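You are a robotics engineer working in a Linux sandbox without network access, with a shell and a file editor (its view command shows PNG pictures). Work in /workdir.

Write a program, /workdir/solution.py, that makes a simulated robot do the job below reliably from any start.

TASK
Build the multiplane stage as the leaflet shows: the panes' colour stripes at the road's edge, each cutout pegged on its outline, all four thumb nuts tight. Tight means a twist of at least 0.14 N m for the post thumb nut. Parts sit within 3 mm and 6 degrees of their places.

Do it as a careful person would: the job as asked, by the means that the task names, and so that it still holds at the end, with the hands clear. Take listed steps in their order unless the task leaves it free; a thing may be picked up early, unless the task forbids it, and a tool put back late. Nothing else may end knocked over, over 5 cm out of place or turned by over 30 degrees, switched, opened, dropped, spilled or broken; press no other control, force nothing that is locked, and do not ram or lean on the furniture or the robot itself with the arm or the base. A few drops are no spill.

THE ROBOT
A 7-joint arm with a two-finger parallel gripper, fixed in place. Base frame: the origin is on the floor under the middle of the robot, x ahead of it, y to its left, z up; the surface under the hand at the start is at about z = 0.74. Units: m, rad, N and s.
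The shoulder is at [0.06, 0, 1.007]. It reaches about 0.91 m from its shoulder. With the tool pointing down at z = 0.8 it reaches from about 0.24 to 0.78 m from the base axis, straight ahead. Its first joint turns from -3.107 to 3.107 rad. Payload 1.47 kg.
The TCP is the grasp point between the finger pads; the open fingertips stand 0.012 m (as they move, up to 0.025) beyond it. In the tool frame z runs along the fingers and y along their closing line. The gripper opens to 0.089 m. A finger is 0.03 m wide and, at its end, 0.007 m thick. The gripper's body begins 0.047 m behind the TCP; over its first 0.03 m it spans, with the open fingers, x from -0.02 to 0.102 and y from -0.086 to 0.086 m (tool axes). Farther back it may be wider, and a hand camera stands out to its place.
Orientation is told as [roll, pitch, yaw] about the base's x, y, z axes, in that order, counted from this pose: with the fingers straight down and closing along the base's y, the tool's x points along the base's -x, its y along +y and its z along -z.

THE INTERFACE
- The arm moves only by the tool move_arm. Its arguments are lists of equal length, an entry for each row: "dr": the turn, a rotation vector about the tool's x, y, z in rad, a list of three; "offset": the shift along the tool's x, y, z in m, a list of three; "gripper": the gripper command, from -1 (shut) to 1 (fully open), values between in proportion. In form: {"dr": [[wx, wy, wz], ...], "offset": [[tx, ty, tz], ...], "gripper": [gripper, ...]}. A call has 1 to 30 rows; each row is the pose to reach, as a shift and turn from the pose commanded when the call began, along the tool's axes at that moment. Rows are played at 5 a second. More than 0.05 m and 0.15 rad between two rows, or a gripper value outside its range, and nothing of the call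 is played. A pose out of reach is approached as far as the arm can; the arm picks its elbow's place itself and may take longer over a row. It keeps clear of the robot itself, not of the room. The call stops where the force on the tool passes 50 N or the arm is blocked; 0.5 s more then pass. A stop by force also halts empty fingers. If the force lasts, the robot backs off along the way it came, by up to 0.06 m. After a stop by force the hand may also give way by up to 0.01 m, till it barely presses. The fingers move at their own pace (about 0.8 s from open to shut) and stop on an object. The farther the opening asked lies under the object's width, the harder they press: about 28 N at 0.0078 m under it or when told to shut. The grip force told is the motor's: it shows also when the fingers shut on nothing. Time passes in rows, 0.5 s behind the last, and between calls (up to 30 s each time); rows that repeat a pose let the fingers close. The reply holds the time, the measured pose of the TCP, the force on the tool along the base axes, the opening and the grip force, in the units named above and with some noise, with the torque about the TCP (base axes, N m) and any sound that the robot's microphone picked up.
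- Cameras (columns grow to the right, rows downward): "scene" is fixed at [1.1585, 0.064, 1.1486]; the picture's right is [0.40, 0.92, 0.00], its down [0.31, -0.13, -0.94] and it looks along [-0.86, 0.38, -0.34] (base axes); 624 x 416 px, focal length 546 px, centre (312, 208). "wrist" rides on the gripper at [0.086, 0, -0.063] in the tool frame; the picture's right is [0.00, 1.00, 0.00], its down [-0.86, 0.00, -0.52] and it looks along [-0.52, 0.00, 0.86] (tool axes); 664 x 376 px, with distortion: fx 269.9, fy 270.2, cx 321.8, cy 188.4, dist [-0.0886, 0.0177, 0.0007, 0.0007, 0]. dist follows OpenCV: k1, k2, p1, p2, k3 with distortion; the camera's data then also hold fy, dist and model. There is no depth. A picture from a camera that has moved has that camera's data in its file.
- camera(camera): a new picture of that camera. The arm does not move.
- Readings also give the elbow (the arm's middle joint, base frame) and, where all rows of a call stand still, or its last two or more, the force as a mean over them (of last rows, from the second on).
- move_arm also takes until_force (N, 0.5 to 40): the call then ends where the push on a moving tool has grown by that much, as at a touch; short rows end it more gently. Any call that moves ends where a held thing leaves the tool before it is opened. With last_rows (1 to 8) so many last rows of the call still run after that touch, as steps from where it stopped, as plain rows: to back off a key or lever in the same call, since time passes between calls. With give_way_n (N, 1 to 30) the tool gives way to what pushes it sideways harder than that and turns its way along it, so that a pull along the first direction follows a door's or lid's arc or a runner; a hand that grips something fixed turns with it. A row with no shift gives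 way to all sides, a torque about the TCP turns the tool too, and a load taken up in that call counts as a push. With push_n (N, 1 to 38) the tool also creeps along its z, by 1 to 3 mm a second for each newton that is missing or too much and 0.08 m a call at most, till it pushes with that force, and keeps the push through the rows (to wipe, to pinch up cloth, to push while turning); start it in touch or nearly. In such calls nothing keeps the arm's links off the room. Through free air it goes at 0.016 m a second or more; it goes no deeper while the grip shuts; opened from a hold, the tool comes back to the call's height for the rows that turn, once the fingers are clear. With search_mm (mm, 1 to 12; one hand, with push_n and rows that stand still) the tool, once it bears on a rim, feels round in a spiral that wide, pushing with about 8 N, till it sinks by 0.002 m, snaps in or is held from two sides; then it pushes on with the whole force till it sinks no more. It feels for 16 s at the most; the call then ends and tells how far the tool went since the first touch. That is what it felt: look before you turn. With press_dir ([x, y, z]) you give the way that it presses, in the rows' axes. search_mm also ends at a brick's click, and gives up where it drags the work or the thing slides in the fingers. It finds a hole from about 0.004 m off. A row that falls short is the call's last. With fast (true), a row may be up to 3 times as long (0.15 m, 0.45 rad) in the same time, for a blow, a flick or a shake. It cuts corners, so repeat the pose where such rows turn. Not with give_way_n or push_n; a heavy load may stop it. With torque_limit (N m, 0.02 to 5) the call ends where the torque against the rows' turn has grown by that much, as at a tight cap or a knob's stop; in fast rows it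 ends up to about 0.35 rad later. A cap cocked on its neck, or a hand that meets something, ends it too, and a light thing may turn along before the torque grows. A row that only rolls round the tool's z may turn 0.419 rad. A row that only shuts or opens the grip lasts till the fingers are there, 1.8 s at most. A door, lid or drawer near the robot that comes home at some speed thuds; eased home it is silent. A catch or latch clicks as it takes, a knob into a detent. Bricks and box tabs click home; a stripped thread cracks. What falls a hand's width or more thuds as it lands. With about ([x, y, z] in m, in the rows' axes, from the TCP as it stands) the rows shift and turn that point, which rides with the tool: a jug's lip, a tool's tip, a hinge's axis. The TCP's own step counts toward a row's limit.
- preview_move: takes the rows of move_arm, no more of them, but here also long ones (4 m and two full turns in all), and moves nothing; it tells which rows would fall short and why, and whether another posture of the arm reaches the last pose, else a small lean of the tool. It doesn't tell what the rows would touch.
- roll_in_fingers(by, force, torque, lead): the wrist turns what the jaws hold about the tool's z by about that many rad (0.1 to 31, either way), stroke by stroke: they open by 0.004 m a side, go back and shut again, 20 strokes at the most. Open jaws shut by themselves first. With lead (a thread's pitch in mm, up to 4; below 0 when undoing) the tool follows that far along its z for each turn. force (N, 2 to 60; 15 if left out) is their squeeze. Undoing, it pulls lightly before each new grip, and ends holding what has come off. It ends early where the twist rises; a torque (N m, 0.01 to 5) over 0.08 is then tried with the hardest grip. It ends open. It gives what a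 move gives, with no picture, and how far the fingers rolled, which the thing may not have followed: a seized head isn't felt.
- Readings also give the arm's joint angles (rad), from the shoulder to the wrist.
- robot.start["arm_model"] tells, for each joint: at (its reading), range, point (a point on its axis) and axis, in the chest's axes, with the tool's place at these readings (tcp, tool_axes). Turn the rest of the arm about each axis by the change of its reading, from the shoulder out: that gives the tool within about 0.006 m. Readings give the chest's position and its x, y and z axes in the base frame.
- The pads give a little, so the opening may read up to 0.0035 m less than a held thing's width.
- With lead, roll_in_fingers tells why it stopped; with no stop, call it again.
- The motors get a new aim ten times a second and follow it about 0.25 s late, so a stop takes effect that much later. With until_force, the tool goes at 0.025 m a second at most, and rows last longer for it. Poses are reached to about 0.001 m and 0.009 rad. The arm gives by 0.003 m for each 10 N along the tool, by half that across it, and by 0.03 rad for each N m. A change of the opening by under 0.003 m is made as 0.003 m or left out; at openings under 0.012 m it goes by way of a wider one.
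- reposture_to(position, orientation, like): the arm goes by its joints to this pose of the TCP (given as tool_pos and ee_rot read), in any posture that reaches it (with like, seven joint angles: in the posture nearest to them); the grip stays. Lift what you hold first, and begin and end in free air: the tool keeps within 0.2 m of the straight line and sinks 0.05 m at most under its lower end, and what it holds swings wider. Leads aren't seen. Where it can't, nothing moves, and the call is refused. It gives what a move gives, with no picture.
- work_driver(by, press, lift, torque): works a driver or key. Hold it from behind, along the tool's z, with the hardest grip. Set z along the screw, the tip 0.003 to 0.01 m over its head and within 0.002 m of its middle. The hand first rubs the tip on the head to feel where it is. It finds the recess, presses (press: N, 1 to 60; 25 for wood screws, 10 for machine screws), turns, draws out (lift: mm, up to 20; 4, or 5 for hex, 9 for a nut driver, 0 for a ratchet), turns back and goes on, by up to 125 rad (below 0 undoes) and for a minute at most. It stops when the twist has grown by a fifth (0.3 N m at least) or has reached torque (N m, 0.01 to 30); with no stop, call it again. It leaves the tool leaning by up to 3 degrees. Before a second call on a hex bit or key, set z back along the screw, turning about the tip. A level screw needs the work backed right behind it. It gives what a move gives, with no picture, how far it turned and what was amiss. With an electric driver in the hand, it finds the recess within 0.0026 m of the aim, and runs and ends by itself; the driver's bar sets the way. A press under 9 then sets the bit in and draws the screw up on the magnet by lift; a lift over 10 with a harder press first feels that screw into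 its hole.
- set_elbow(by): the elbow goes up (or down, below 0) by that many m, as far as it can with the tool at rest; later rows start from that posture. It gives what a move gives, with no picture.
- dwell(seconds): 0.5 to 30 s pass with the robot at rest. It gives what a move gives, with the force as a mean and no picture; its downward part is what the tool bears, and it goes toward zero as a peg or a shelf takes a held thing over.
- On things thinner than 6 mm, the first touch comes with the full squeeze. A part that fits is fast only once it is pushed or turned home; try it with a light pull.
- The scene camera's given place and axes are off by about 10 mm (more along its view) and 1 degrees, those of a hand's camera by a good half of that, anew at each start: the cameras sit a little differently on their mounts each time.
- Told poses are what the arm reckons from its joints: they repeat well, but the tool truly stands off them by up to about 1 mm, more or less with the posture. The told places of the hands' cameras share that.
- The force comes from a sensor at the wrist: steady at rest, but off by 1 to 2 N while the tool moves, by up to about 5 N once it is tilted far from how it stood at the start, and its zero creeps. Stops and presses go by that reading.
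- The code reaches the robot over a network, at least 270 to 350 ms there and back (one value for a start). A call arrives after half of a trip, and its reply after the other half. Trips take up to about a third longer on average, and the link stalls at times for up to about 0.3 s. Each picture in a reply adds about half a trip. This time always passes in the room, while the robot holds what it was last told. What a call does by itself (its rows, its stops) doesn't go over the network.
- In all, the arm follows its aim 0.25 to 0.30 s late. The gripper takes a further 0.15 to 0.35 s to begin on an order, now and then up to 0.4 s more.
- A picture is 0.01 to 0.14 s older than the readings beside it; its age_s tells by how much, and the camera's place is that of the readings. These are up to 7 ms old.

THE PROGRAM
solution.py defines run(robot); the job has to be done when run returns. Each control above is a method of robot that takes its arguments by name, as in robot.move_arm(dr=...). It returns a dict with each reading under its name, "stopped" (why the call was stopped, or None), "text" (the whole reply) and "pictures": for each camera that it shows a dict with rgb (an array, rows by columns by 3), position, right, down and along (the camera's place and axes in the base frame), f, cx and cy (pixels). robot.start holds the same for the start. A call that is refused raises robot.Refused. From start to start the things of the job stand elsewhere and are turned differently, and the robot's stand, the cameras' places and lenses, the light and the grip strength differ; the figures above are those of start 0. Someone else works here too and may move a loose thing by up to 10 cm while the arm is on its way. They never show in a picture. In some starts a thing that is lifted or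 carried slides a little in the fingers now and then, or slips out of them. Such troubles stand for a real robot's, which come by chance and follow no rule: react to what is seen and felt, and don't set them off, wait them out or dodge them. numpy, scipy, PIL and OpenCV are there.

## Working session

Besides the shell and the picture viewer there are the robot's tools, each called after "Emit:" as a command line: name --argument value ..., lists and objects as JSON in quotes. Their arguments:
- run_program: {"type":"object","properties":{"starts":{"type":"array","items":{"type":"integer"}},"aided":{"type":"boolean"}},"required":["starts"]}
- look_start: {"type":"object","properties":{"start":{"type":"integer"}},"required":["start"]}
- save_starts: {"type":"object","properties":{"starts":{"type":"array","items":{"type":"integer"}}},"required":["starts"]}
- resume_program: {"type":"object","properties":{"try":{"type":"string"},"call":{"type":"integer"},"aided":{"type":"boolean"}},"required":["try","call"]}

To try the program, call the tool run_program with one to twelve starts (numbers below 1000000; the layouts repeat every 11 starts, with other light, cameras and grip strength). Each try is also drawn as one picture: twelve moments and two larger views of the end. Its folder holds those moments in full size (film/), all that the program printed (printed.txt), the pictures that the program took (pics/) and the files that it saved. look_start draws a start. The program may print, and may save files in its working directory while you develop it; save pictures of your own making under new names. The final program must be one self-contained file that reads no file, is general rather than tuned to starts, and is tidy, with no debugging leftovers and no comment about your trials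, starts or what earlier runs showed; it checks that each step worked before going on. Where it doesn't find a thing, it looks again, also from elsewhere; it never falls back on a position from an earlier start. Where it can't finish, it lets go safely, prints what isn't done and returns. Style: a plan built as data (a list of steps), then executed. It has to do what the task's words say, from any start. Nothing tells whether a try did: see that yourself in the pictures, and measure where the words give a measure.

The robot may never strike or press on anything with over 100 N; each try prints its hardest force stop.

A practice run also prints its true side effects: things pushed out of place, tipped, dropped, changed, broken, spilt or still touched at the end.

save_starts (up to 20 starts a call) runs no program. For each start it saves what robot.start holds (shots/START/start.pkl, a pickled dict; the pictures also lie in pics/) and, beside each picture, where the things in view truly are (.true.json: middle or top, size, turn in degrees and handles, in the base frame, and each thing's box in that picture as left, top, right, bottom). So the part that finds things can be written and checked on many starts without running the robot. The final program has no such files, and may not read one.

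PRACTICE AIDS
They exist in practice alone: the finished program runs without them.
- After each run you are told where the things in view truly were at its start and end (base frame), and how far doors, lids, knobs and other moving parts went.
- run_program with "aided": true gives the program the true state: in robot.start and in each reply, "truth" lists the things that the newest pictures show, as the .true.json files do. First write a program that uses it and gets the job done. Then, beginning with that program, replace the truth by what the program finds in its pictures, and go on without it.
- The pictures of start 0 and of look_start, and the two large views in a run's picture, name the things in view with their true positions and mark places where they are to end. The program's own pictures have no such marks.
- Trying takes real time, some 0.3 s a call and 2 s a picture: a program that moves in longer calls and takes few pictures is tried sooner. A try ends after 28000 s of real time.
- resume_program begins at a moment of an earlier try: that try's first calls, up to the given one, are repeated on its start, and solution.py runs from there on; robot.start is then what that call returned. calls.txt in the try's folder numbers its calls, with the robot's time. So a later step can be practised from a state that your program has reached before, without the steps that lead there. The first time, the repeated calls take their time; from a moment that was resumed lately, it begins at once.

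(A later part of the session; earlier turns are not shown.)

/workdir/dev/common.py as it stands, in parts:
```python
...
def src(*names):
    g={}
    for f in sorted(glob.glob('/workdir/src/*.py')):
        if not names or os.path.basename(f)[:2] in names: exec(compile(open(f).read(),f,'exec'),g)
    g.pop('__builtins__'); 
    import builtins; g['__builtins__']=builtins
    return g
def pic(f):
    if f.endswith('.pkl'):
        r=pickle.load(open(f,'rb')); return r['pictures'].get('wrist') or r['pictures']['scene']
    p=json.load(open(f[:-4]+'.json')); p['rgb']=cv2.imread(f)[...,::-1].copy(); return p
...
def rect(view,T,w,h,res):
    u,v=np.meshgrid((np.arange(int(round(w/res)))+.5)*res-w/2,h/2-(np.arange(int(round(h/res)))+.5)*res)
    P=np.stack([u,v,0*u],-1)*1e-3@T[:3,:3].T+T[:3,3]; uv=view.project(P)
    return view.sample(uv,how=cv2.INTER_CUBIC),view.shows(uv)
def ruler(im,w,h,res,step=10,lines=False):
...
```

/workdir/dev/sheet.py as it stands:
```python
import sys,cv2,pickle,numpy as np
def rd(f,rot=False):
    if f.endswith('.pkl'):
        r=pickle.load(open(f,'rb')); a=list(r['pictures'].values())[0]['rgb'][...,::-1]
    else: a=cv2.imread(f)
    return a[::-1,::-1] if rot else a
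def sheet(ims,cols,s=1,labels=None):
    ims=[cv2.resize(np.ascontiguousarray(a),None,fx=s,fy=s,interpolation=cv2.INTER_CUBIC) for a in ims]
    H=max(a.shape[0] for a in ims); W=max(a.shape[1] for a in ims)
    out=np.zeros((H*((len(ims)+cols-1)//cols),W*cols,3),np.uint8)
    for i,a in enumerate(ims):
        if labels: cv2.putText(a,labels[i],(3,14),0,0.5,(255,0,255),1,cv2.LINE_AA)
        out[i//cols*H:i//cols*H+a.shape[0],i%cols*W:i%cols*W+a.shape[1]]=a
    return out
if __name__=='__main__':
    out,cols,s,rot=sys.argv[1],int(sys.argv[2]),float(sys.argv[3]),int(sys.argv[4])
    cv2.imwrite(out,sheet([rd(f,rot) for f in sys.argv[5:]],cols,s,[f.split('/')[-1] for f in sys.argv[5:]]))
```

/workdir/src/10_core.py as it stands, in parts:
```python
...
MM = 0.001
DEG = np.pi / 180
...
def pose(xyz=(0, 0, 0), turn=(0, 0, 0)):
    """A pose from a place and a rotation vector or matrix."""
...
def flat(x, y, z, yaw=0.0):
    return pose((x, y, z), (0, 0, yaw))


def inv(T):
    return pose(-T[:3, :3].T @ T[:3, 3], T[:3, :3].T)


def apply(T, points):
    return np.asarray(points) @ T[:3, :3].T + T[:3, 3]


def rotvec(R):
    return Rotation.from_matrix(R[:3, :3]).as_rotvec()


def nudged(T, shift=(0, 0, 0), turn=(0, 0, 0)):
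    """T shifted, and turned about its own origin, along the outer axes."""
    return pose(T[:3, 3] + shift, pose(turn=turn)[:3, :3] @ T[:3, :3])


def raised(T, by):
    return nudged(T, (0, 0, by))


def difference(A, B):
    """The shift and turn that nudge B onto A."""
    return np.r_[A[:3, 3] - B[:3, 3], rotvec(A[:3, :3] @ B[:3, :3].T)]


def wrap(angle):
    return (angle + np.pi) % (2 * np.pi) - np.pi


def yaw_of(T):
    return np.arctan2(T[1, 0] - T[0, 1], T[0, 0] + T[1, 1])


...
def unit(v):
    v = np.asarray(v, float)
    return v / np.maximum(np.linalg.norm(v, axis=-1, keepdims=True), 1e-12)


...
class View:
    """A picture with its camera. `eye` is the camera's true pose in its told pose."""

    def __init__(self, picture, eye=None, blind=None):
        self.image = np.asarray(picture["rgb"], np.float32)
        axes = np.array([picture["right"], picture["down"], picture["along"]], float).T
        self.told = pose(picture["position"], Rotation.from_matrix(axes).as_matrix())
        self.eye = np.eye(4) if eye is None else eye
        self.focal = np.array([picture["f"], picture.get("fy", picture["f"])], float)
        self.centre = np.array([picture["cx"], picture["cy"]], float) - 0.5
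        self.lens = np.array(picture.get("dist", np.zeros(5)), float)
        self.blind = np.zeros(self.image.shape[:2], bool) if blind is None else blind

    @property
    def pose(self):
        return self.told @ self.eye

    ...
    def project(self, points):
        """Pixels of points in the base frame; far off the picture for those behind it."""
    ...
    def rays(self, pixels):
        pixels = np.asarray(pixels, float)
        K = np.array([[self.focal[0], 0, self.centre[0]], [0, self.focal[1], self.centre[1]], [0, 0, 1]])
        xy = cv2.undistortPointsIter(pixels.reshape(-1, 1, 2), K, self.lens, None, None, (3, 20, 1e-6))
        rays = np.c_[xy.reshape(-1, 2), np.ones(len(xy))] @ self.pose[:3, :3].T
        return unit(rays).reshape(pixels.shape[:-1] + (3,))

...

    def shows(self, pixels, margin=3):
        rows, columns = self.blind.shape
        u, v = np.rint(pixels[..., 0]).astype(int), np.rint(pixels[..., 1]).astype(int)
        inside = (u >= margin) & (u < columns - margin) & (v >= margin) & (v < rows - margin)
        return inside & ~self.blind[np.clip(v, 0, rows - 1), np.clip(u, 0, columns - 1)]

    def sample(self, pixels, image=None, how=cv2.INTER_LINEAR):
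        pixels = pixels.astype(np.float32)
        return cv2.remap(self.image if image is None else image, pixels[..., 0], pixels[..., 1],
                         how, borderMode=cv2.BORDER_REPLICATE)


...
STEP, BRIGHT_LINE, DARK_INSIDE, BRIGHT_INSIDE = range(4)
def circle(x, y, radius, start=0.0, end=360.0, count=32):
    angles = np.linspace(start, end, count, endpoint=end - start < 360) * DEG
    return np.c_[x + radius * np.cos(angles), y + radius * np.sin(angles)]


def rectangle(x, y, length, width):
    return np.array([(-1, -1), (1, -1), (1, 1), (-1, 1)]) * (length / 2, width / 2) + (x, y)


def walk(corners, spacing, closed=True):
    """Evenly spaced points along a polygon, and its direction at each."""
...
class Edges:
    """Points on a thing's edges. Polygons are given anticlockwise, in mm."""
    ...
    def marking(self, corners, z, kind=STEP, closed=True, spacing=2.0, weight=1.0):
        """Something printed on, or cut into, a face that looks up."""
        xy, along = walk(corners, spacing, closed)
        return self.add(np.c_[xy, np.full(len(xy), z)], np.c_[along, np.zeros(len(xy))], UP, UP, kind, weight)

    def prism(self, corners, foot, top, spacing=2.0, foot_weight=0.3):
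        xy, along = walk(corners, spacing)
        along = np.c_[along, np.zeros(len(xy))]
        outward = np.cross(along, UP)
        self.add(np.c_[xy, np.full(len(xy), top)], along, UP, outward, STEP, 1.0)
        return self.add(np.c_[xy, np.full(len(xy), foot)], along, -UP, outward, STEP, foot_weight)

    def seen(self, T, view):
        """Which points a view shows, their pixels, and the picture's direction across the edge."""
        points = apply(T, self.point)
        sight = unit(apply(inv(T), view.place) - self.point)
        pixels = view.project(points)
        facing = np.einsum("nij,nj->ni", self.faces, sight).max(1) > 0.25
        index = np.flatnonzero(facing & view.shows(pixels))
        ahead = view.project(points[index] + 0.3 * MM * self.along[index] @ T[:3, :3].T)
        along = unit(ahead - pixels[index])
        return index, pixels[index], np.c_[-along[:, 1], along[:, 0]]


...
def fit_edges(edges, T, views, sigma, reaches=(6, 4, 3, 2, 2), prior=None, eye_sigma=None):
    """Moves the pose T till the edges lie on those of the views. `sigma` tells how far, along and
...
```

View /workdir/tmp/a.png

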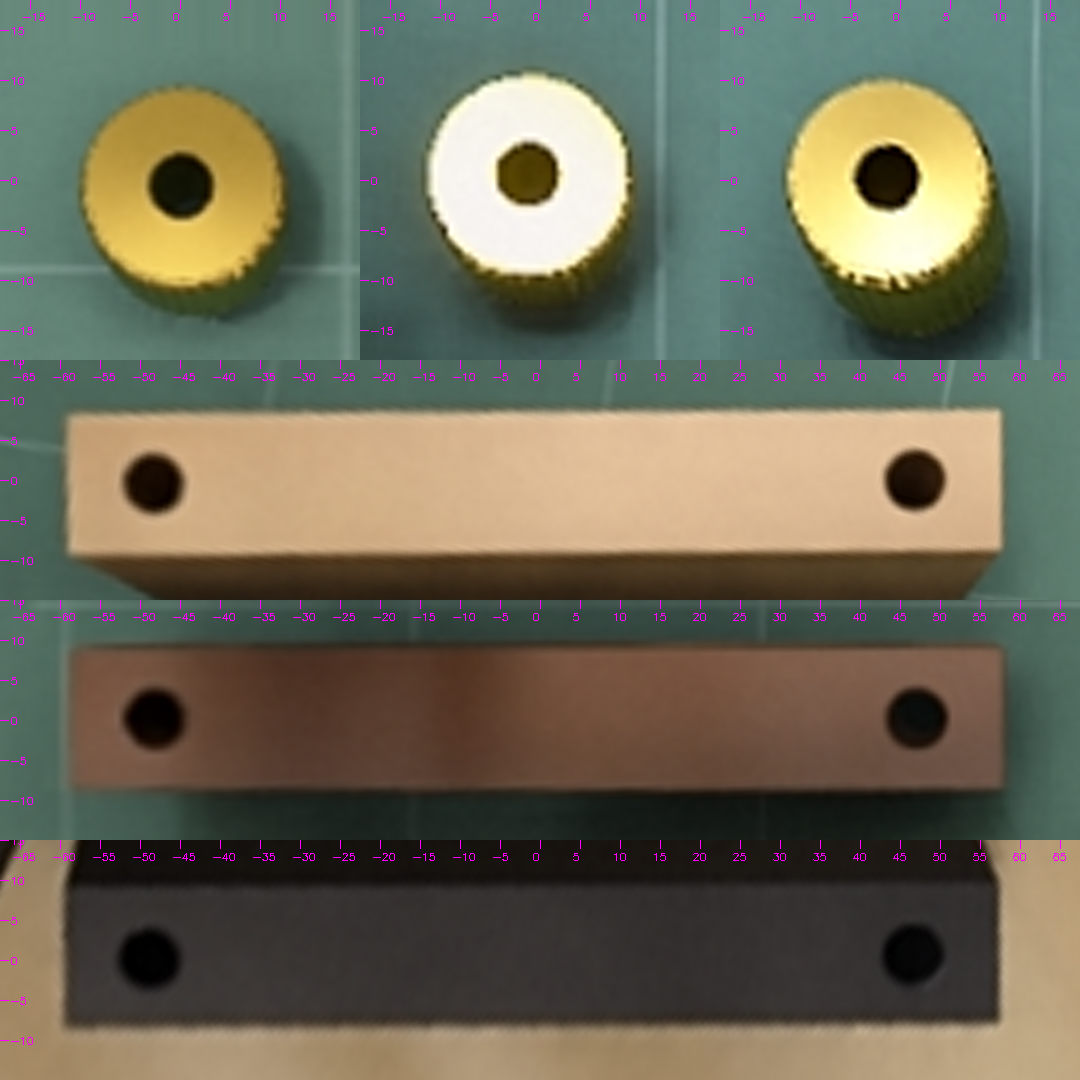

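```bash
cd /workdir; python3 - <<'E'
import re
s=open('src/10_core.py').read()
s=s.replace('''    def __init__(self, picture, eye=None, blind=None):''','''    def __init__(self, picture, eye=None):''')
s=s.replace('''        self.blind = np.zeros(self.image.shape[:2], bool) if blind is None else blind
''','''        self.clear_to = np.full(self.image.shape[:2], np.inf, np.float32)
''')
old=s[s.index('    def shows(self'):s.index('    def sample(self')]
new='''    def hide_behind(self, T, boxes):
        """Notes for each pixel how far it sees before it meets one of the boxes (low and high corner in T)."""
        rows, columns = self.clear_to.shape
        grid = np.stack(np.meshgrid(np.arange(0.5, columns, 2), np.arange(0.5, rows, 2)), -1)
        inverse = 1 / (self.rays(grid) @ T[:3, :3] + 1e-9).astype(np.float32)
        origin = apply(inv(T), self.place)
        nearest = np.full(grid.shape[:2], np.inf, np.float32)
        for low, high in boxes:
            a, b = (low - origin) * inverse, (high - origin) * inverse
            enter, leave = np.minimum(a, b).max(-1), np.maximum(a, b).min(-1)
            nearest = np.where((enter < leave) & (enter > 0), np.minimum(nearest, enter), nearest)
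        nearest = cv2.resize(nearest.astype(np.float32), (columns, rows), interpolation=cv2.INTER_NEAREST)
        self.clear_to = np.minimum(self.clear_to, nearest)

    def shows(self, points, pixels=None, margin=3):
        pixels = self.project(points) if pixels is None else pixels
        rows, columns = self.clear_to.shape
        u, v = np.rint(pixels[..., 0]).astype(int), np.rint(pixels[..., 1]).astype(int)
        inside = (u >= margin) & (u < columns - margin) & (v >= margin) & (v < rows - margin)
        distance = np.linalg.norm(points - self.place, axis=-1)
        return inside & (distance < self.clear_to[np.clip(v, 0, rows - 1), np.clip(u, 0, columns - 1)] + 2 * MM)

'''
s=s.replace(old,new).replace('facing & view.shows(pixels)','facing & view.shows(points, pixels)')
s=s.replace('''        self.told = pose(picture["position"], Rotation.from_matrix(axes).as_matrix())
''','''        self.told = pose(picture["position"], Rotation.from_matrix(axes).as_matrix())
''')
open('src/10_core.py','w').write(s)
E
sed -i 's/view.shows(uv)/view.shows(P,uv)/' dev/common.py
cat > src/20_shapes.py <<'E'


# ---------------------------------------------------------------- the kit (mm)
# A part's frame lies in the middle of its upper face; the stage's y points from the road to the sky.

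TABLE_Z = 0.740
MAT_THICKNESS, PLATE_THICKNESS, PANE_THICKNESS = 9.0, 10.0, 3.0
MAT_Z = TABLE_Z + MAT_THICKNESS * MM
POST_X, POST_Y, POST_HEIGHT = 74.0, 48.0, 88.0
CUTOUT_THICKNESS, PEG_LENGTH = 8.0, 6.0
GRIP_X, GRIP_WIDTH, GRIP_LENGTH, GRIP_HEIGHT = 97.0, 12.0, 34.0, 13.0
NUT_RADIUS, NUT_HEIGHT = 10.15, 13.0


def inside(corners, spacing, margin=0.0):
    """A grid of points within a polygon, at least `margin` from its rim."""
    corners = np.asarray(corners, np.float32)
    axes = [np.arange(-(size // spacing) / 2, (size // spacing) / 2 + 0.1) * spacing + middle for size, middle
            in zip(np.ptp(corners, axis=0) - 2 * margin, (corners.min(0) + corners.max(0)) / 2)]
    return np.array([(x, y) for x in axes[0] for y in axes[1]
                     if cv2.pointPolygonTest(corners, (float(x), float(y)), True) >= margin - 1e-3])


def at_height(xy, z):
    return np.c_[xy, np.full(len(xy), z)] * MM


def shell(corners, foot, top, spacing=4.0):
    """Points over the top and the sides of a prism."""
    rim = walk(corners, spacing)[0]
    levels = np.linspace(foot, top, int((top - foot) // (2 * spacing)) + 2)
    return np.vstack([at_height(inside(corners, spacing), top)] + [at_height(rim, z) for z in levels])


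class Grasp:
    """Fingers closing along `angle` on a width, about a point, with the tips `depth` under the top."""

    def __init__(self, x, y, z, angle, width, depth, cost=0.0):
        self.point, self.angle = np.array([x, y, z]) * MM, angle * DEG
        self.width, self.depth, self.cost = width * MM, depth * MM, cost


class Shape:
    """A kind of part: its edges, its body, its coloured patches, and the ways to take it."""

    def __init__(self, name, kind, height, edges, body, patches, grasps, folds=1):
        self.name, self.kind, self.height = name, kind, height * MM
        self.edges, self.body, self.patches, self.grasps, self.folds = edges, body, patches, grasps, folds


def base_shape():
    x = np.linspace(-63, 63, 43)
    edges = Edges().marking(np.c_[x, -13.85 + 4.1 * np.sin((x + 15.1) * 2 * np.pi / 101.4)], 0, closed=False)
    edges.marking([(-63, -25.4), (63, -25.4)], 0, closed=False, spacing=3)
    edges.marking([(65.1, -23), (65.1, 58.2), (-65.1, 58.2), (-65.1, -23)], 0, closed=False, spacing=3)
    for middle in np.arange(-2, 3) * 26.1 - 0.55:
        edges.marking([(middle - 6, -47.3), (middle + 6, -47.3)], 0, BRIGHT_LINE, closed=False)
        for side in (-1, 1):
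            end = middle + side * 7.3
            edges.marking([(end, -47.3 - side * 0.3), (end, -47.3 + side * 0.3)], 0, BRIGHT_INSIDE, closed=False)
    plate = rectangle(0, 0, 169.6, 119.6)
    edges.marking(plate, 0, spacing=4, weight=0.4)
    posts = [shell(circle(sx * POST_X, sy * POST_Y, 3, count=8), 0, POST_HEIGHT, 3) for sx in (-1, 1) for sy in (-1, 1)]
    return Shape("base", "base", PLATE_THICKNESS, edges, np.vstack(posts + [shell(plate, -PLATE_THICKNESS, 0)]), [], [])


def riser_shape(name, colour, height):
    bar = rectangle(0, 0, 18, 118)
    edges = Edges().prism(bar, -height, 0, spacing=3)
    for side in (-1, 1):
        edges.marking(circle(0, side * POST_Y, 3.8), 0, DARK_INSIDE, spacing=1.2)
    grasps = [Grasp(0, y, 0, 0, 18, 13, abs(y) / 15) for y in (0, -12, 12, -24, 24, -36, 36, -46, 46)]
    patches = [(colour, rectangle(0, 0, 18, 86), 0)]
    return Shape(name, "riser", height, edges, shell(bar, -height, 0), patches, grasps, folds=2)


def cutout_shape(name, outline, pegs, patches, grasps, prints=(), folds=1):
    edges = Edges().prism(outline, -CUTOUT_THICKNESS, 0, spacing=1.5)
    for corners, closed in prints:
        edges.marking(corners, 0, closed=closed, spacing=1.5)
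    height = CUTOUT_THICKNESS + PEG_LENGTH
    body = np.vstack([shell(outline, -CUTOUT_THICKNESS, 0, 3), at_height(pegs, -height)])
    shape = Shape(name, "cutout", height, edges, body, [(colour, corners, 0) for colour, corners in patches],
                  [Grasp(x, y, 0, angle, width, 6, cost) for x, y, angle, width, cost in grasps], folds)
    shape.outline, shape.pegs = np.asarray(outline, float), np.asarray(pegs, float)
    return shape


def pane_shape(name, colour, outlines):
    edges, body, patches = Edges(), [shell(rectangle(0, 0, 208, 120), -PANE_THICKNESS, 0)], []
    for side in (-1, 1):
        grip = rectangle(side * GRIP_X, 0, GRIP_WIDTH, GRIP_LENGTH)
        edges.prism(grip, 0, GRIP_HEIGHT, spacing=2.5, foot_weight=0.5)
        body.append(shell(grip, 0, GRIP_HEIGHT))
        patches.append((colour, grip, GRIP_HEIGHT))
    stripe = rectangle(0, -56, 52, 3.6)
    edges.marking(stripe, 0, spacing=2.5)
    for shape, place in outlines:
        edges.marking(shape.outline + place, 0, BRIGHT_LINE, spacing=2.5)
    grasps = [Grasp(side * GRIP_X, 0, GRIP_HEIGHT, 0, GRIP_WIDTH, 11.5) for side in (-1, 1)]
    return Shape(name, "pane", PANE_THICKNESS, edges, np.vstack(body), patches + [(colour, stripe, 0)], grasps)


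def nut_shape():
    rim = circle(0, 0, NUT_RADIUS)
    edges = Edges().prism(rim, -NUT_HEIGHT, 0, spacing=2, foot_weight=0.15)
    edges.marking(circle(0, 0, 3.2), 0, DARK_INSIDE, spacing=0.8)
    grasps = [Grasp(0, 0, 0, angle, 2 * NUT_RADIUS, 10) for angle in range(0, 180, 15)]
    return Shape("thumb nut", "nut", NUT_HEIGHT, edges, shell(rim, -NUT_HEIGHT, 0, 3), [("brass", rim, 0)], grasps, folds=0)


def kit():
    disc, crown = circle(0, 0, 16), circle(0, 7, 17)
    tree = np.vstack([circle(0, 7, 17, -76.4, 256.4), [(-4, -24), (4, -24)]])
    cloud = np.vstack([circle(14, -3.5, 10, -90, 105, 14), circle(0, 0.9, 12.6, 34, 146, 10),
                       circle(-14, -3.5, 10, 75, 270, 14)])
    house = [(-18, -23), (18, -23), (18, 5.7), (0, 23), (-18, 5.7)]
    house_prints = [(rectangle(side * 10.1, -2.3, 7.5, 7.7), True) for side in (-1, 1)] + [
        ([(3.8, -22), (3.8, -9.6), (-3.8, -9.6), (-3.8, -22)], False), ([(-16, 5.7), (16, 5.7)], False)]
    ramp = [(-23, -14), (23, -14), (23, 14), (13.1, 14), (-23, -8.9)]
    cat = [(-16.6, -24), (15.4, -24), (17.5, 4.5), (1.5, 24), (-17.5, 24)]
    shapes = [
        base_shape(), nut_shape(),
        riser_shape("tall riser", "wood", 30), riser_shape("medium riser", "brown", 24),
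        riser_shape("low riser", "black", 18),
        cutout_shape("sun", disc, [(-8, 0), (8, 0)], [("yellow", disc)],
                     [(0, 0, angle, 32, 0) for angle in range(0, 180, 15)], folds=2),
        cutout_shape("cloud", cloud, [(-11, -3.5), (11, -3.5)], [("white", cloud)],
                     [(0, 0, 90, 27, 0), (0, -3.5, 0, 48, 1)]),
        cutout_shape("tree", tree, [(-9, 7), (9, 7)], [("green", crown)],
                     [(0, 7, angle, 34, abs(angle) / 40) for angle in (0, -15, 15, -28, 28)] + [(0, 0, 90, 48, 1)],
                     [(circle(0, 7, 17, 259, 281, 3), False)]),
        cutout_shape("house", house, [(-10, -6.5), (10, -6.5)], [("red", rectangle(0, -8.6, 36, 28.7))],
                     [(0, -6.5, 0, 36, 0), (0, 0, 90, 46, 1)], house_prints),
        cutout_shape("ramp", ramp, [(-11.7, -7), (11.7, -7)], [("orange", ramp)],
                     [(10, 0, 90, 28, 0), (0, -5, 0, 46, 0.5)]),
        cutout_shape("cat", cat, [(-9.5, -10.5), (9, -10.5)], [("cream", cat)],
                     [(-3, 0, 90, 48, 0), (0.2, -3, 1, 34.6, 0.3)])]
    shapes = {shape.name: shape for shape in shapes}
    for colour, outlines in OUTLINES.items():
        name = f"{colour} pane"
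        shapes[name] = pane_shape(name, colour, [(shapes[cutout], place) for cutout, place in outlines.items()])
    return shapes


OUTLINES = {"blue": {"sun": (36.0, 32.4), "cloud": (-29.7, 31.0)},
            "green": {"tree": (40.0, -0.4), "house": (-38.0, 3.7)},
            "purple": {"ramp": (31.0, -35.2), "cat": (-15.3, -18.2)}}
SHAPES = kit()
E
cat > src/30_arm.py <<'E'


# ---------------------------------------------------------------- the arm

FINGERS_DOWN = np.diag([-1.0, 1.0, -1.0])
MOUNT = pose((0.086, 0, -0.063), [[0, -0.8558, -0.5173], [1, 0, 0], [0, -0.5173, 0.8558]])
SHOULDER = np.array([0.06, 0.0, 1.007])
ARM_LENGTH, WRIST_OFFSET, HAND_LENGTH = 0.6487, 0.076, 0.2467
FULL_OPENING, FINGER_WIDTH = 0.089, 0.030


class Trouble(Exception):
    """A step did not come off."""


def tool_axes(yaw, lean=0.0):
    """Fingers down at this yaw, leaning towards the camera's side."""
    return Rotation.from_euler("xyz", (0, lean, yaw)).as_matrix() @ FINGERS_DOWN


def tool_yaw(T):
    return yaw_of(T[:3, :3] @ FINGERS_DOWN)


def bearing(point):
    return np.arctan2(point[1] - SHOULDER[1], point[0] - SHOULDER[0])


def tip_reach(opening):
    """How far the fingertips stand beyond the TCP."""
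    return np.sqrt(0.056 ** 2 - ((opening - 0.017) / 2) ** 2) - 0.0313


def wrist_pose(T):
    """The reach to spare for a tool pose, and about where the last joint then stands."""
    flange = T[:3, 3] - HAND_LENGTH * T[:3, 2] - SHOULDER
    outward = unit(flange - (flange @ T[:3, 2]) * T[:3, 2])
    spare = ARM_LENGTH - np.linalg.norm(flange - WRIST_OFFSET * outward)
    return spare, np.arctan2(-outward @ T[:3, 1], outward @ T[:3, 0])


def can_reach(T, spare=0.004, twist=2.7):
    left, angle = wrist_pose(T)
    return left >= spare and abs(angle) <= twist


def drawn_in(T, spare=0.006):
    """The pose, shifted towards the robot as far as is needed to reach it."""
    for _ in range(4):
        missing = spare - wrist_pose(T)[0]
        if missing > 0:
            towards = unit((T[:3, 3] - HAND_LENGTH * T[:3, 2] - SHOULDER) * (1, 1, 0))
            T = nudged(T, -missing * towards)
    return T


def unwound_yaw(T):
    """The tool's yaw, counted so that it changes evenly within the range of the last joint."""
    middle = bearing(T[:3, 3] - HAND_LENGTH * T[:3, 2]) - np.pi
    return middle + wrap(tool_yaw(T) - middle)


def hand_boxes(opening, body=True):
    """The fingers, and the gripper with its camera, as boxes in the tool's frame."""
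    tip, boxes = tip_reach(opening), []
    for thickness, start, end in ((0.007, 0.0, 0.010), (0.0125, 0.010, 0.034), (0.025, 0.034, 0.075)):
        inner, outer = opening / 2, opening / 2 + thickness
        for low, high in ((inner, outer), (-outer, -inner)):
            boxes.append(((-FINGER_WIDTH / 2, low, tip - end), (FINGER_WIDTH / 2, high, tip - start)))
    boxes.append(((-0.020, -0.060, -0.077), (0.020, 0.060, -0.043)))
    if body:
        boxes.append(((-0.040, -0.060, -0.200), (0.040, 0.060, -0.077)))
        boxes.append(((0.065, -0.025, -0.120), (0.108, 0.025, -0.047)))
    return np.array(boxes)


def between(A, B, pivot=(0, 0, 0), step=0.04, turn=0.13):
    """Tool poses from A to B. The pivot, a point that rides with the tool, goes straight."""
    yaw_a, yaw_b = unwound_yaw(A), unwound_yaw(B)
    lean_a, lean_b = (flat(0, 0, 0, -yaw)[:3, :3] @ T[:3, :3] for yaw, T in ((yaw_a, A), (yaw_b, B)))
    tilt, start, end = rotvec(lean_a.T @ lean_b), apply(A, pivot), apply(B, pivot)
    angle = np.hypot(yaw_b - yaw_a, np.linalg.norm(tilt))
    count = int(max(1, np.ceil((np.linalg.norm(end - start) + angle * np.linalg.norm(pivot)) / step),
                    np.ceil(angle / turn)))
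    poses = []
    for share in np.arange(1, count) / count:
        axes = flat(0, 0, 0, yaw_a + share * (yaw_b - yaw_a))[:3, :3] @ lean_a @ pose(turn=share * tilt)[:3, :3]
        poses.append(pose(start + share * (end - start) - axes @ pivot, axes))
    return poses + [B]


class Arm:
    """Moves by poses in the base frame, and keeps track of the pose last commanded."""

    def __init__(self, robot):
        self.robot, self.reading = robot, robot.start
        self.eye, self.bias = np.eye(4), np.zeros(6)
        self.width = FULL_OPENING
        self.first_view = self.view_of(robot.start["pictures"]["wrist"])
        self.aim = self.T

    @property
    def told(self):
        return pose(self.reading["tool_pos"], Rotation.from_euler("xyz", self.reading["ee_rot"]).as_matrix() @ FINGERS_DOWN)

    @property
    def T(self):
        return nudged(self.told, self.bias[:3], self.bias[3:])

    @property
    def opening(self):
        return self.reading["opening"]

    def view_of(self, picture):
        view = View(picture, self.eye)
        view.tool = view.told @ inv(MOUNT)
        view.hide_behind(view.tool, hand_boxes(self.opening + 0.001, body=False))
        self.bias = difference(view.tool, self.told)
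        return view

    def look(self):
        return self.view_of(self.robot.camera(camera="wrist")["pictures"]["wrist"])

    def adopt(self, reply):
        """Takes over the reply of a call that moved the tool by itself."""
        self.reading = reply
        self.aim = self.T
        return reply

    def follow(self, poses, **options):
        """Plays the poses as rows; returns why they were stopped, or None."""
        grip = float(np.clip(2 * self.width / FULL_OPENING - 1, -1, 1))
        for first in range(0, len(poses), 20):
            batch = poses[first:first + 20]
            rows = [inv(self.aim) @ T for T in batch]
            start = self.aim
            self.reading = self.robot.move_arm(dr=[rotvec(row).tolist() for row in rows],
                                               offset=[row[:3, 3].tolist() for row in rows],
                                               gripper=[grip] * len(rows), **options)
            self.aim = batch[-1]
            if self.reading["stopped"]:
                line = unit(batch[-1][:3, 3] - start[:3, 3])
                self.aim = nudged(start, line * (line @ (self.T[:3, 3] - start[:3, 3])))
            error = difference(self.T, self.aim)
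            if np.linalg.norm(error[:3]) > 4 * MM or np.linalg.norm(error[3:]) > 0.025:
                self.aim = self.T
            elif not options and np.linalg.norm(batch[-1][:3, 3] - start[:3, 3]) > 0.03:
                self.aim = nudged(self.aim, 0.2 * error[:3], 0.2 * error[3:])
            if self.reading["stopped"]:
                return self.reading["stopped"]
        return None

    def move(self, *goals, pivot=(0, 0, 0), step=0.04, **options):
        """Goes through the goals in straight lines, drawing in what lies out of reach between them."""
        poses = [self.aim]
        for goal in goals:
            leg = between(poses[-1], goal, pivot, step)
            for T in [drawn_in(T, 0.002) for T in leg[:-1]] + [goal]:
                poses += between(poses[-1], T, step=0.049, turn=0.148)
        return self.follow(poses[1:], **options)

    def slide(self, shift, force, step):
        """Shifts the tool slowly; tells whether it met something on the way."""
        count = int(np.ceil(np.linalg.norm(shift) / step))
        poses = [nudged(self.aim, np.asarray(shift) * k / count) for k in range(1, count + 1)]
        return self.follow(poses, until_force=force) is not None

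    def set_opening(self, width):
        self.width = width
        self.follow([self.aim] * 2)

    def weigh(self):
        """The force on the tool at rest."""
        self.reading = self.robot.dwell(seconds=0.5)
        return np.array(self.reading["mean force"])

    def settle(self, goal, points, tolerance=0.45 * MM, tries=6):
        """Brings the points, which ride with the tool, sideways onto their places for the goal pose.
        The joints stick over short ways, so each correction is run up to from above."""
        for _ in range(tries):
            error = np.linalg.norm((apply(self.T, points) - apply(goal, points))[:, :2], axis=1).max()
            if error < tolerance and abs(self.T[2, 3] - goal[2, 3]) < 1.5 * MM:
                break
            miss, offset = difference(goal, self.T), difference(self.aim, self.T)
            aim = nudged(self.aim, miss[:3] - 0.4 * offset[:3], miss[3:] - 0.4 * offset[3:])
            self.move(nudged(aim, (0, 0, 3 * MM), (0, 0, 0.012)), aim)
        return error
E
cat > dev/x1.py <<'E'

import pickle
def st(a,tag):
    l=a.reading; print(tag,np.round(a.T[:3,3],4),l['ee_rot'],'F',l['ft_force'],'T',l['ft_torque'],'op',l['opening'],l['grasp_force'],(l['stopped'] or '')[:50],l['clock'],l.get('sound',''))
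def cam_pose(c,yaw,lean):
    R=tool_axes(yaw,lean); return pose(np.array(c)-R@MOUNT[:3,3],R)
def aim_pose(p,yaw,lean,dist):
    R=tool_axes(yaw,lean); d=R@MOUNT[:3,:3]@unit([0,-0.15,1]); return cam_pose(np.array(p)-d*dist,yaw,lean)
def travel(a,goal,z=0.91,pivot=(0,0,0)):
    A=raised(a.aim,max(0,z-a.aim[2,3])); B=raised(goal,max(0,z-goal[2,3]))
    r=a.move(A,B,goal,pivot=pivot)
    if r: print('STOP',r)
def grasp_pose(g,flip=0):
    ang=g.angle+flip*np.pi-np.pi/2
    return pose(g.point+[0,0,tip_reach(g.width)-g.depth],tool_axes(ang))
def place(a,robot,S,name,T0,gi,flip,goal,entry,points,force,depth):
    sh=SHAPES[name]; g=sh.grasps[gi]; G=grasp_pose(g,flip)
    a.width=g.width+0.014
    travel(a,aim_pose(T0[:3,3],tool_yaw(T0@G),0.25,0.17)); v1=a.look()
    travel(a,raised(T0@G,0.04),z=0.84); v2=a.look()
    f=fit_edges(sh.edges,T0,[v1,v2],[.003]*3+[.03]*3); print(name,'fit',f.score,difference(f.T,T0)*1000)
    P=pose(f.T[:3,3],flat(0,0,0,yaw_of(f.T))[:3,:3])@G
    a.move(raised(P,0.02)); a.slide((0,0,-0.02),5,0.004); st(a,'down')
    a.set_opening(0); st(a,'grip'); hold=inv(a.T)@f.T
    a.move(raised(a.aim,0.03),step=0.01); v=a.look(); print('w',a.weigh(),a.reading['ft_torque'])
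    f=fit_edges(sh.edges,a.T@hold,[v],[.0015]*3+[.03]*3); print('held',f.score,f.count,difference(f.T,a.T@hold)*1000,f.spread*1000); hold=inv(a.T)@f.T
    hover=raised(S@goal,entry+0.005)
    travel(a,hover@inv(hold),pivot=hold[:3,3],z=hover[2,3]+0.045 if sh.kind!='cutout' else 0.90)
    for it in range(2):
        v=a.look()
        f=fit_edges(sh.edges,a.T@hold,[v],[.0007]*3+[.01]*3,(4,3,2,2)); print('held',f.score,f.count,difference(f.T,a.T@hold)*1000,f.spread*1000); hold=inv(a.T)@f.T
        b=fit_edges(SHAPES['base'].edges,S,[v],[.001,.001,.0005,.0005,.0005,.003],(3,2,2)); print('base',b.score,b.count,difference(b.T,S)*1000,b.spread*1000)
        hover=raised(b.T@goal,entry+0.003); t=a.reading['clock']
        print('settle',a.settle(hover@inv(hold),apply(hold,points))*1000,a.reading['clock']-t); st(a,'hover')
    for k in range(4):
        hit=a.slide((0,0,-0.003),force,0.001); st(a,'in')
        print('   rel',difference(a.T@hold,b.T@goal)*1000)
        if hit: break
    if not hit:
        hit=a.slide((0,0,(b.T@goal)[2,3]-(a.T@hold)[2,3]-0.003),5,0.003); st(a,'slide'); print('   rel',difference(a.T@hold,b.T@goal)*1000)
    a.look(); print(a.reading['text'])
    if sh.kind=='nut': return
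    a.set_opening(g.width+0.008); st(a,'open'); a.move(raised(a.aim,0.07),step=0.02); a.look()
def run(robot):
    a=Arm(robot); S=flat(0.669,0,0.759,-np.pi/2); V=[]
    for yaw,lean in ((-90,25),(-135,-5),(-180,25),(-225,-5),(-270,25)):
        travel(a,aim_pose(S[:3,3],yaw*DEG,lean*DEG,0.23)); V.append(a.look()); print(a.reading['joint angles'],wrist_pose(a.T))
    f=fit_edges(SHAPES['base'].edges,S,V,[.02,.02,.003,.001,.001,.1],(16,16,12,12,8,6,4,3,2,2,2),eye_sigma=[.006]*3+[.012]*3)
    S=f.T; print(f.score,S[:3,3],rotvec(S),difference(a.eye,np.eye(4))*1000)
    rp=np.array([(0,-.048,-.03),(0,.048,-.03)])
    place(a,robot,S,'tall riser',flat(.52,-.305,.779,-90*DEG),0,0,flat(.074,0,.030),.088,rp,2,0)
    place(a,robot,S,'tall riser',flat(.488,-.451,.770,119*DEG),0,1,flat(-.074,0,.030,np.pi),.088,rp,2,0)
    pp=np.array([(x,y,0) for x in (-.074,.074) for y in (-.048,.048)])
    place(a,robot,S,'blue pane',flat(.685,-.255,.760,-90*DEG),0,0,flat(0,0,.033),.058,pp,1.5,0)
    place(a,robot,S,'sun',flat(.465,.066,.763,-21*DEG),6,0,flat(.036,.0324,.041),.006,np.array([(-.008,0,-.014),(.008,0,-.014)]),2,0)
E
cat src/10_core.py src/20_shapes.py src/30_arm.py dev/x1.py > solution.py; sed -i '1i import numpy; numpy.set_printoptions(precision=2,suppress=True,linewidth=200)' solution.py; sed -i 's/np.round(a.T\[:3,3\],4)/a.T[:3,3]*1000/' solution.py
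python3 - <<'E'
import sys; sys.path.insert(0,'dev')
from common import *
g=src('10','20','30'); globals().update(g)
for n,s in SHAPES.items(): print(n,len(s.edges.point),len(s.body))
ims=[]
for f,op in (('h2',.0358),('c10',.089),('closed',0.0),('h1',.058)):
    eye=pose(np.array([0.33,-2.57,-4.28])*MM,np.array([-6.9,4.9,-.7])*MM)
    v=View(pic(f'runs/004_start4/{f}.pkl'),eye); v.hide_behind(v.told@inv(MOUNT),hand_boxes(op+.001,False))
    im=np.clip((v.image/255)**0.5*255,0,255).astype(np.uint8)[...,::-1].copy(); m=np.isfinite(v.clear_to).astype(np.uint8)
    cv2.drawContours(im,cv2.findContours(m,cv2.RETR_LIST,cv2.CHAIN_APPROX_NONE)[0],-1,(255,0,255),1); ims.append(im[150:])
cv2.imwrite('tmp/a.png',sheet(ims,2,1.2))
for yaw in (-90,-180,-270): 
    T=pose((.66,0,.9),tool_axes(yaw*DEG)); print(wrist_pose(T),unwound_yaw(T))
E
```

```text
base 399 2129
thumb nut 89 121
tall riser 222 490
medium riser 222 490
low riser 222 422
sun 134 190
cloud 166 237
tree 184 249
house 275 312
ramp 176 241
cat 204 333
blue pane 282 2181
green pane 303 2181
purple pane 306 2181
(np.float64(0.10639741840924255), np.float64(-1.5707963267948968)) -1.5707963267948966
(np.float64(0.10639741840924255), np.float64(-1.2246467991473532e-16)) -3.141592653589793
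(np.float64(0.10639741840924255), np.float64(1.5707963267948963)) -4.71238898038469
```

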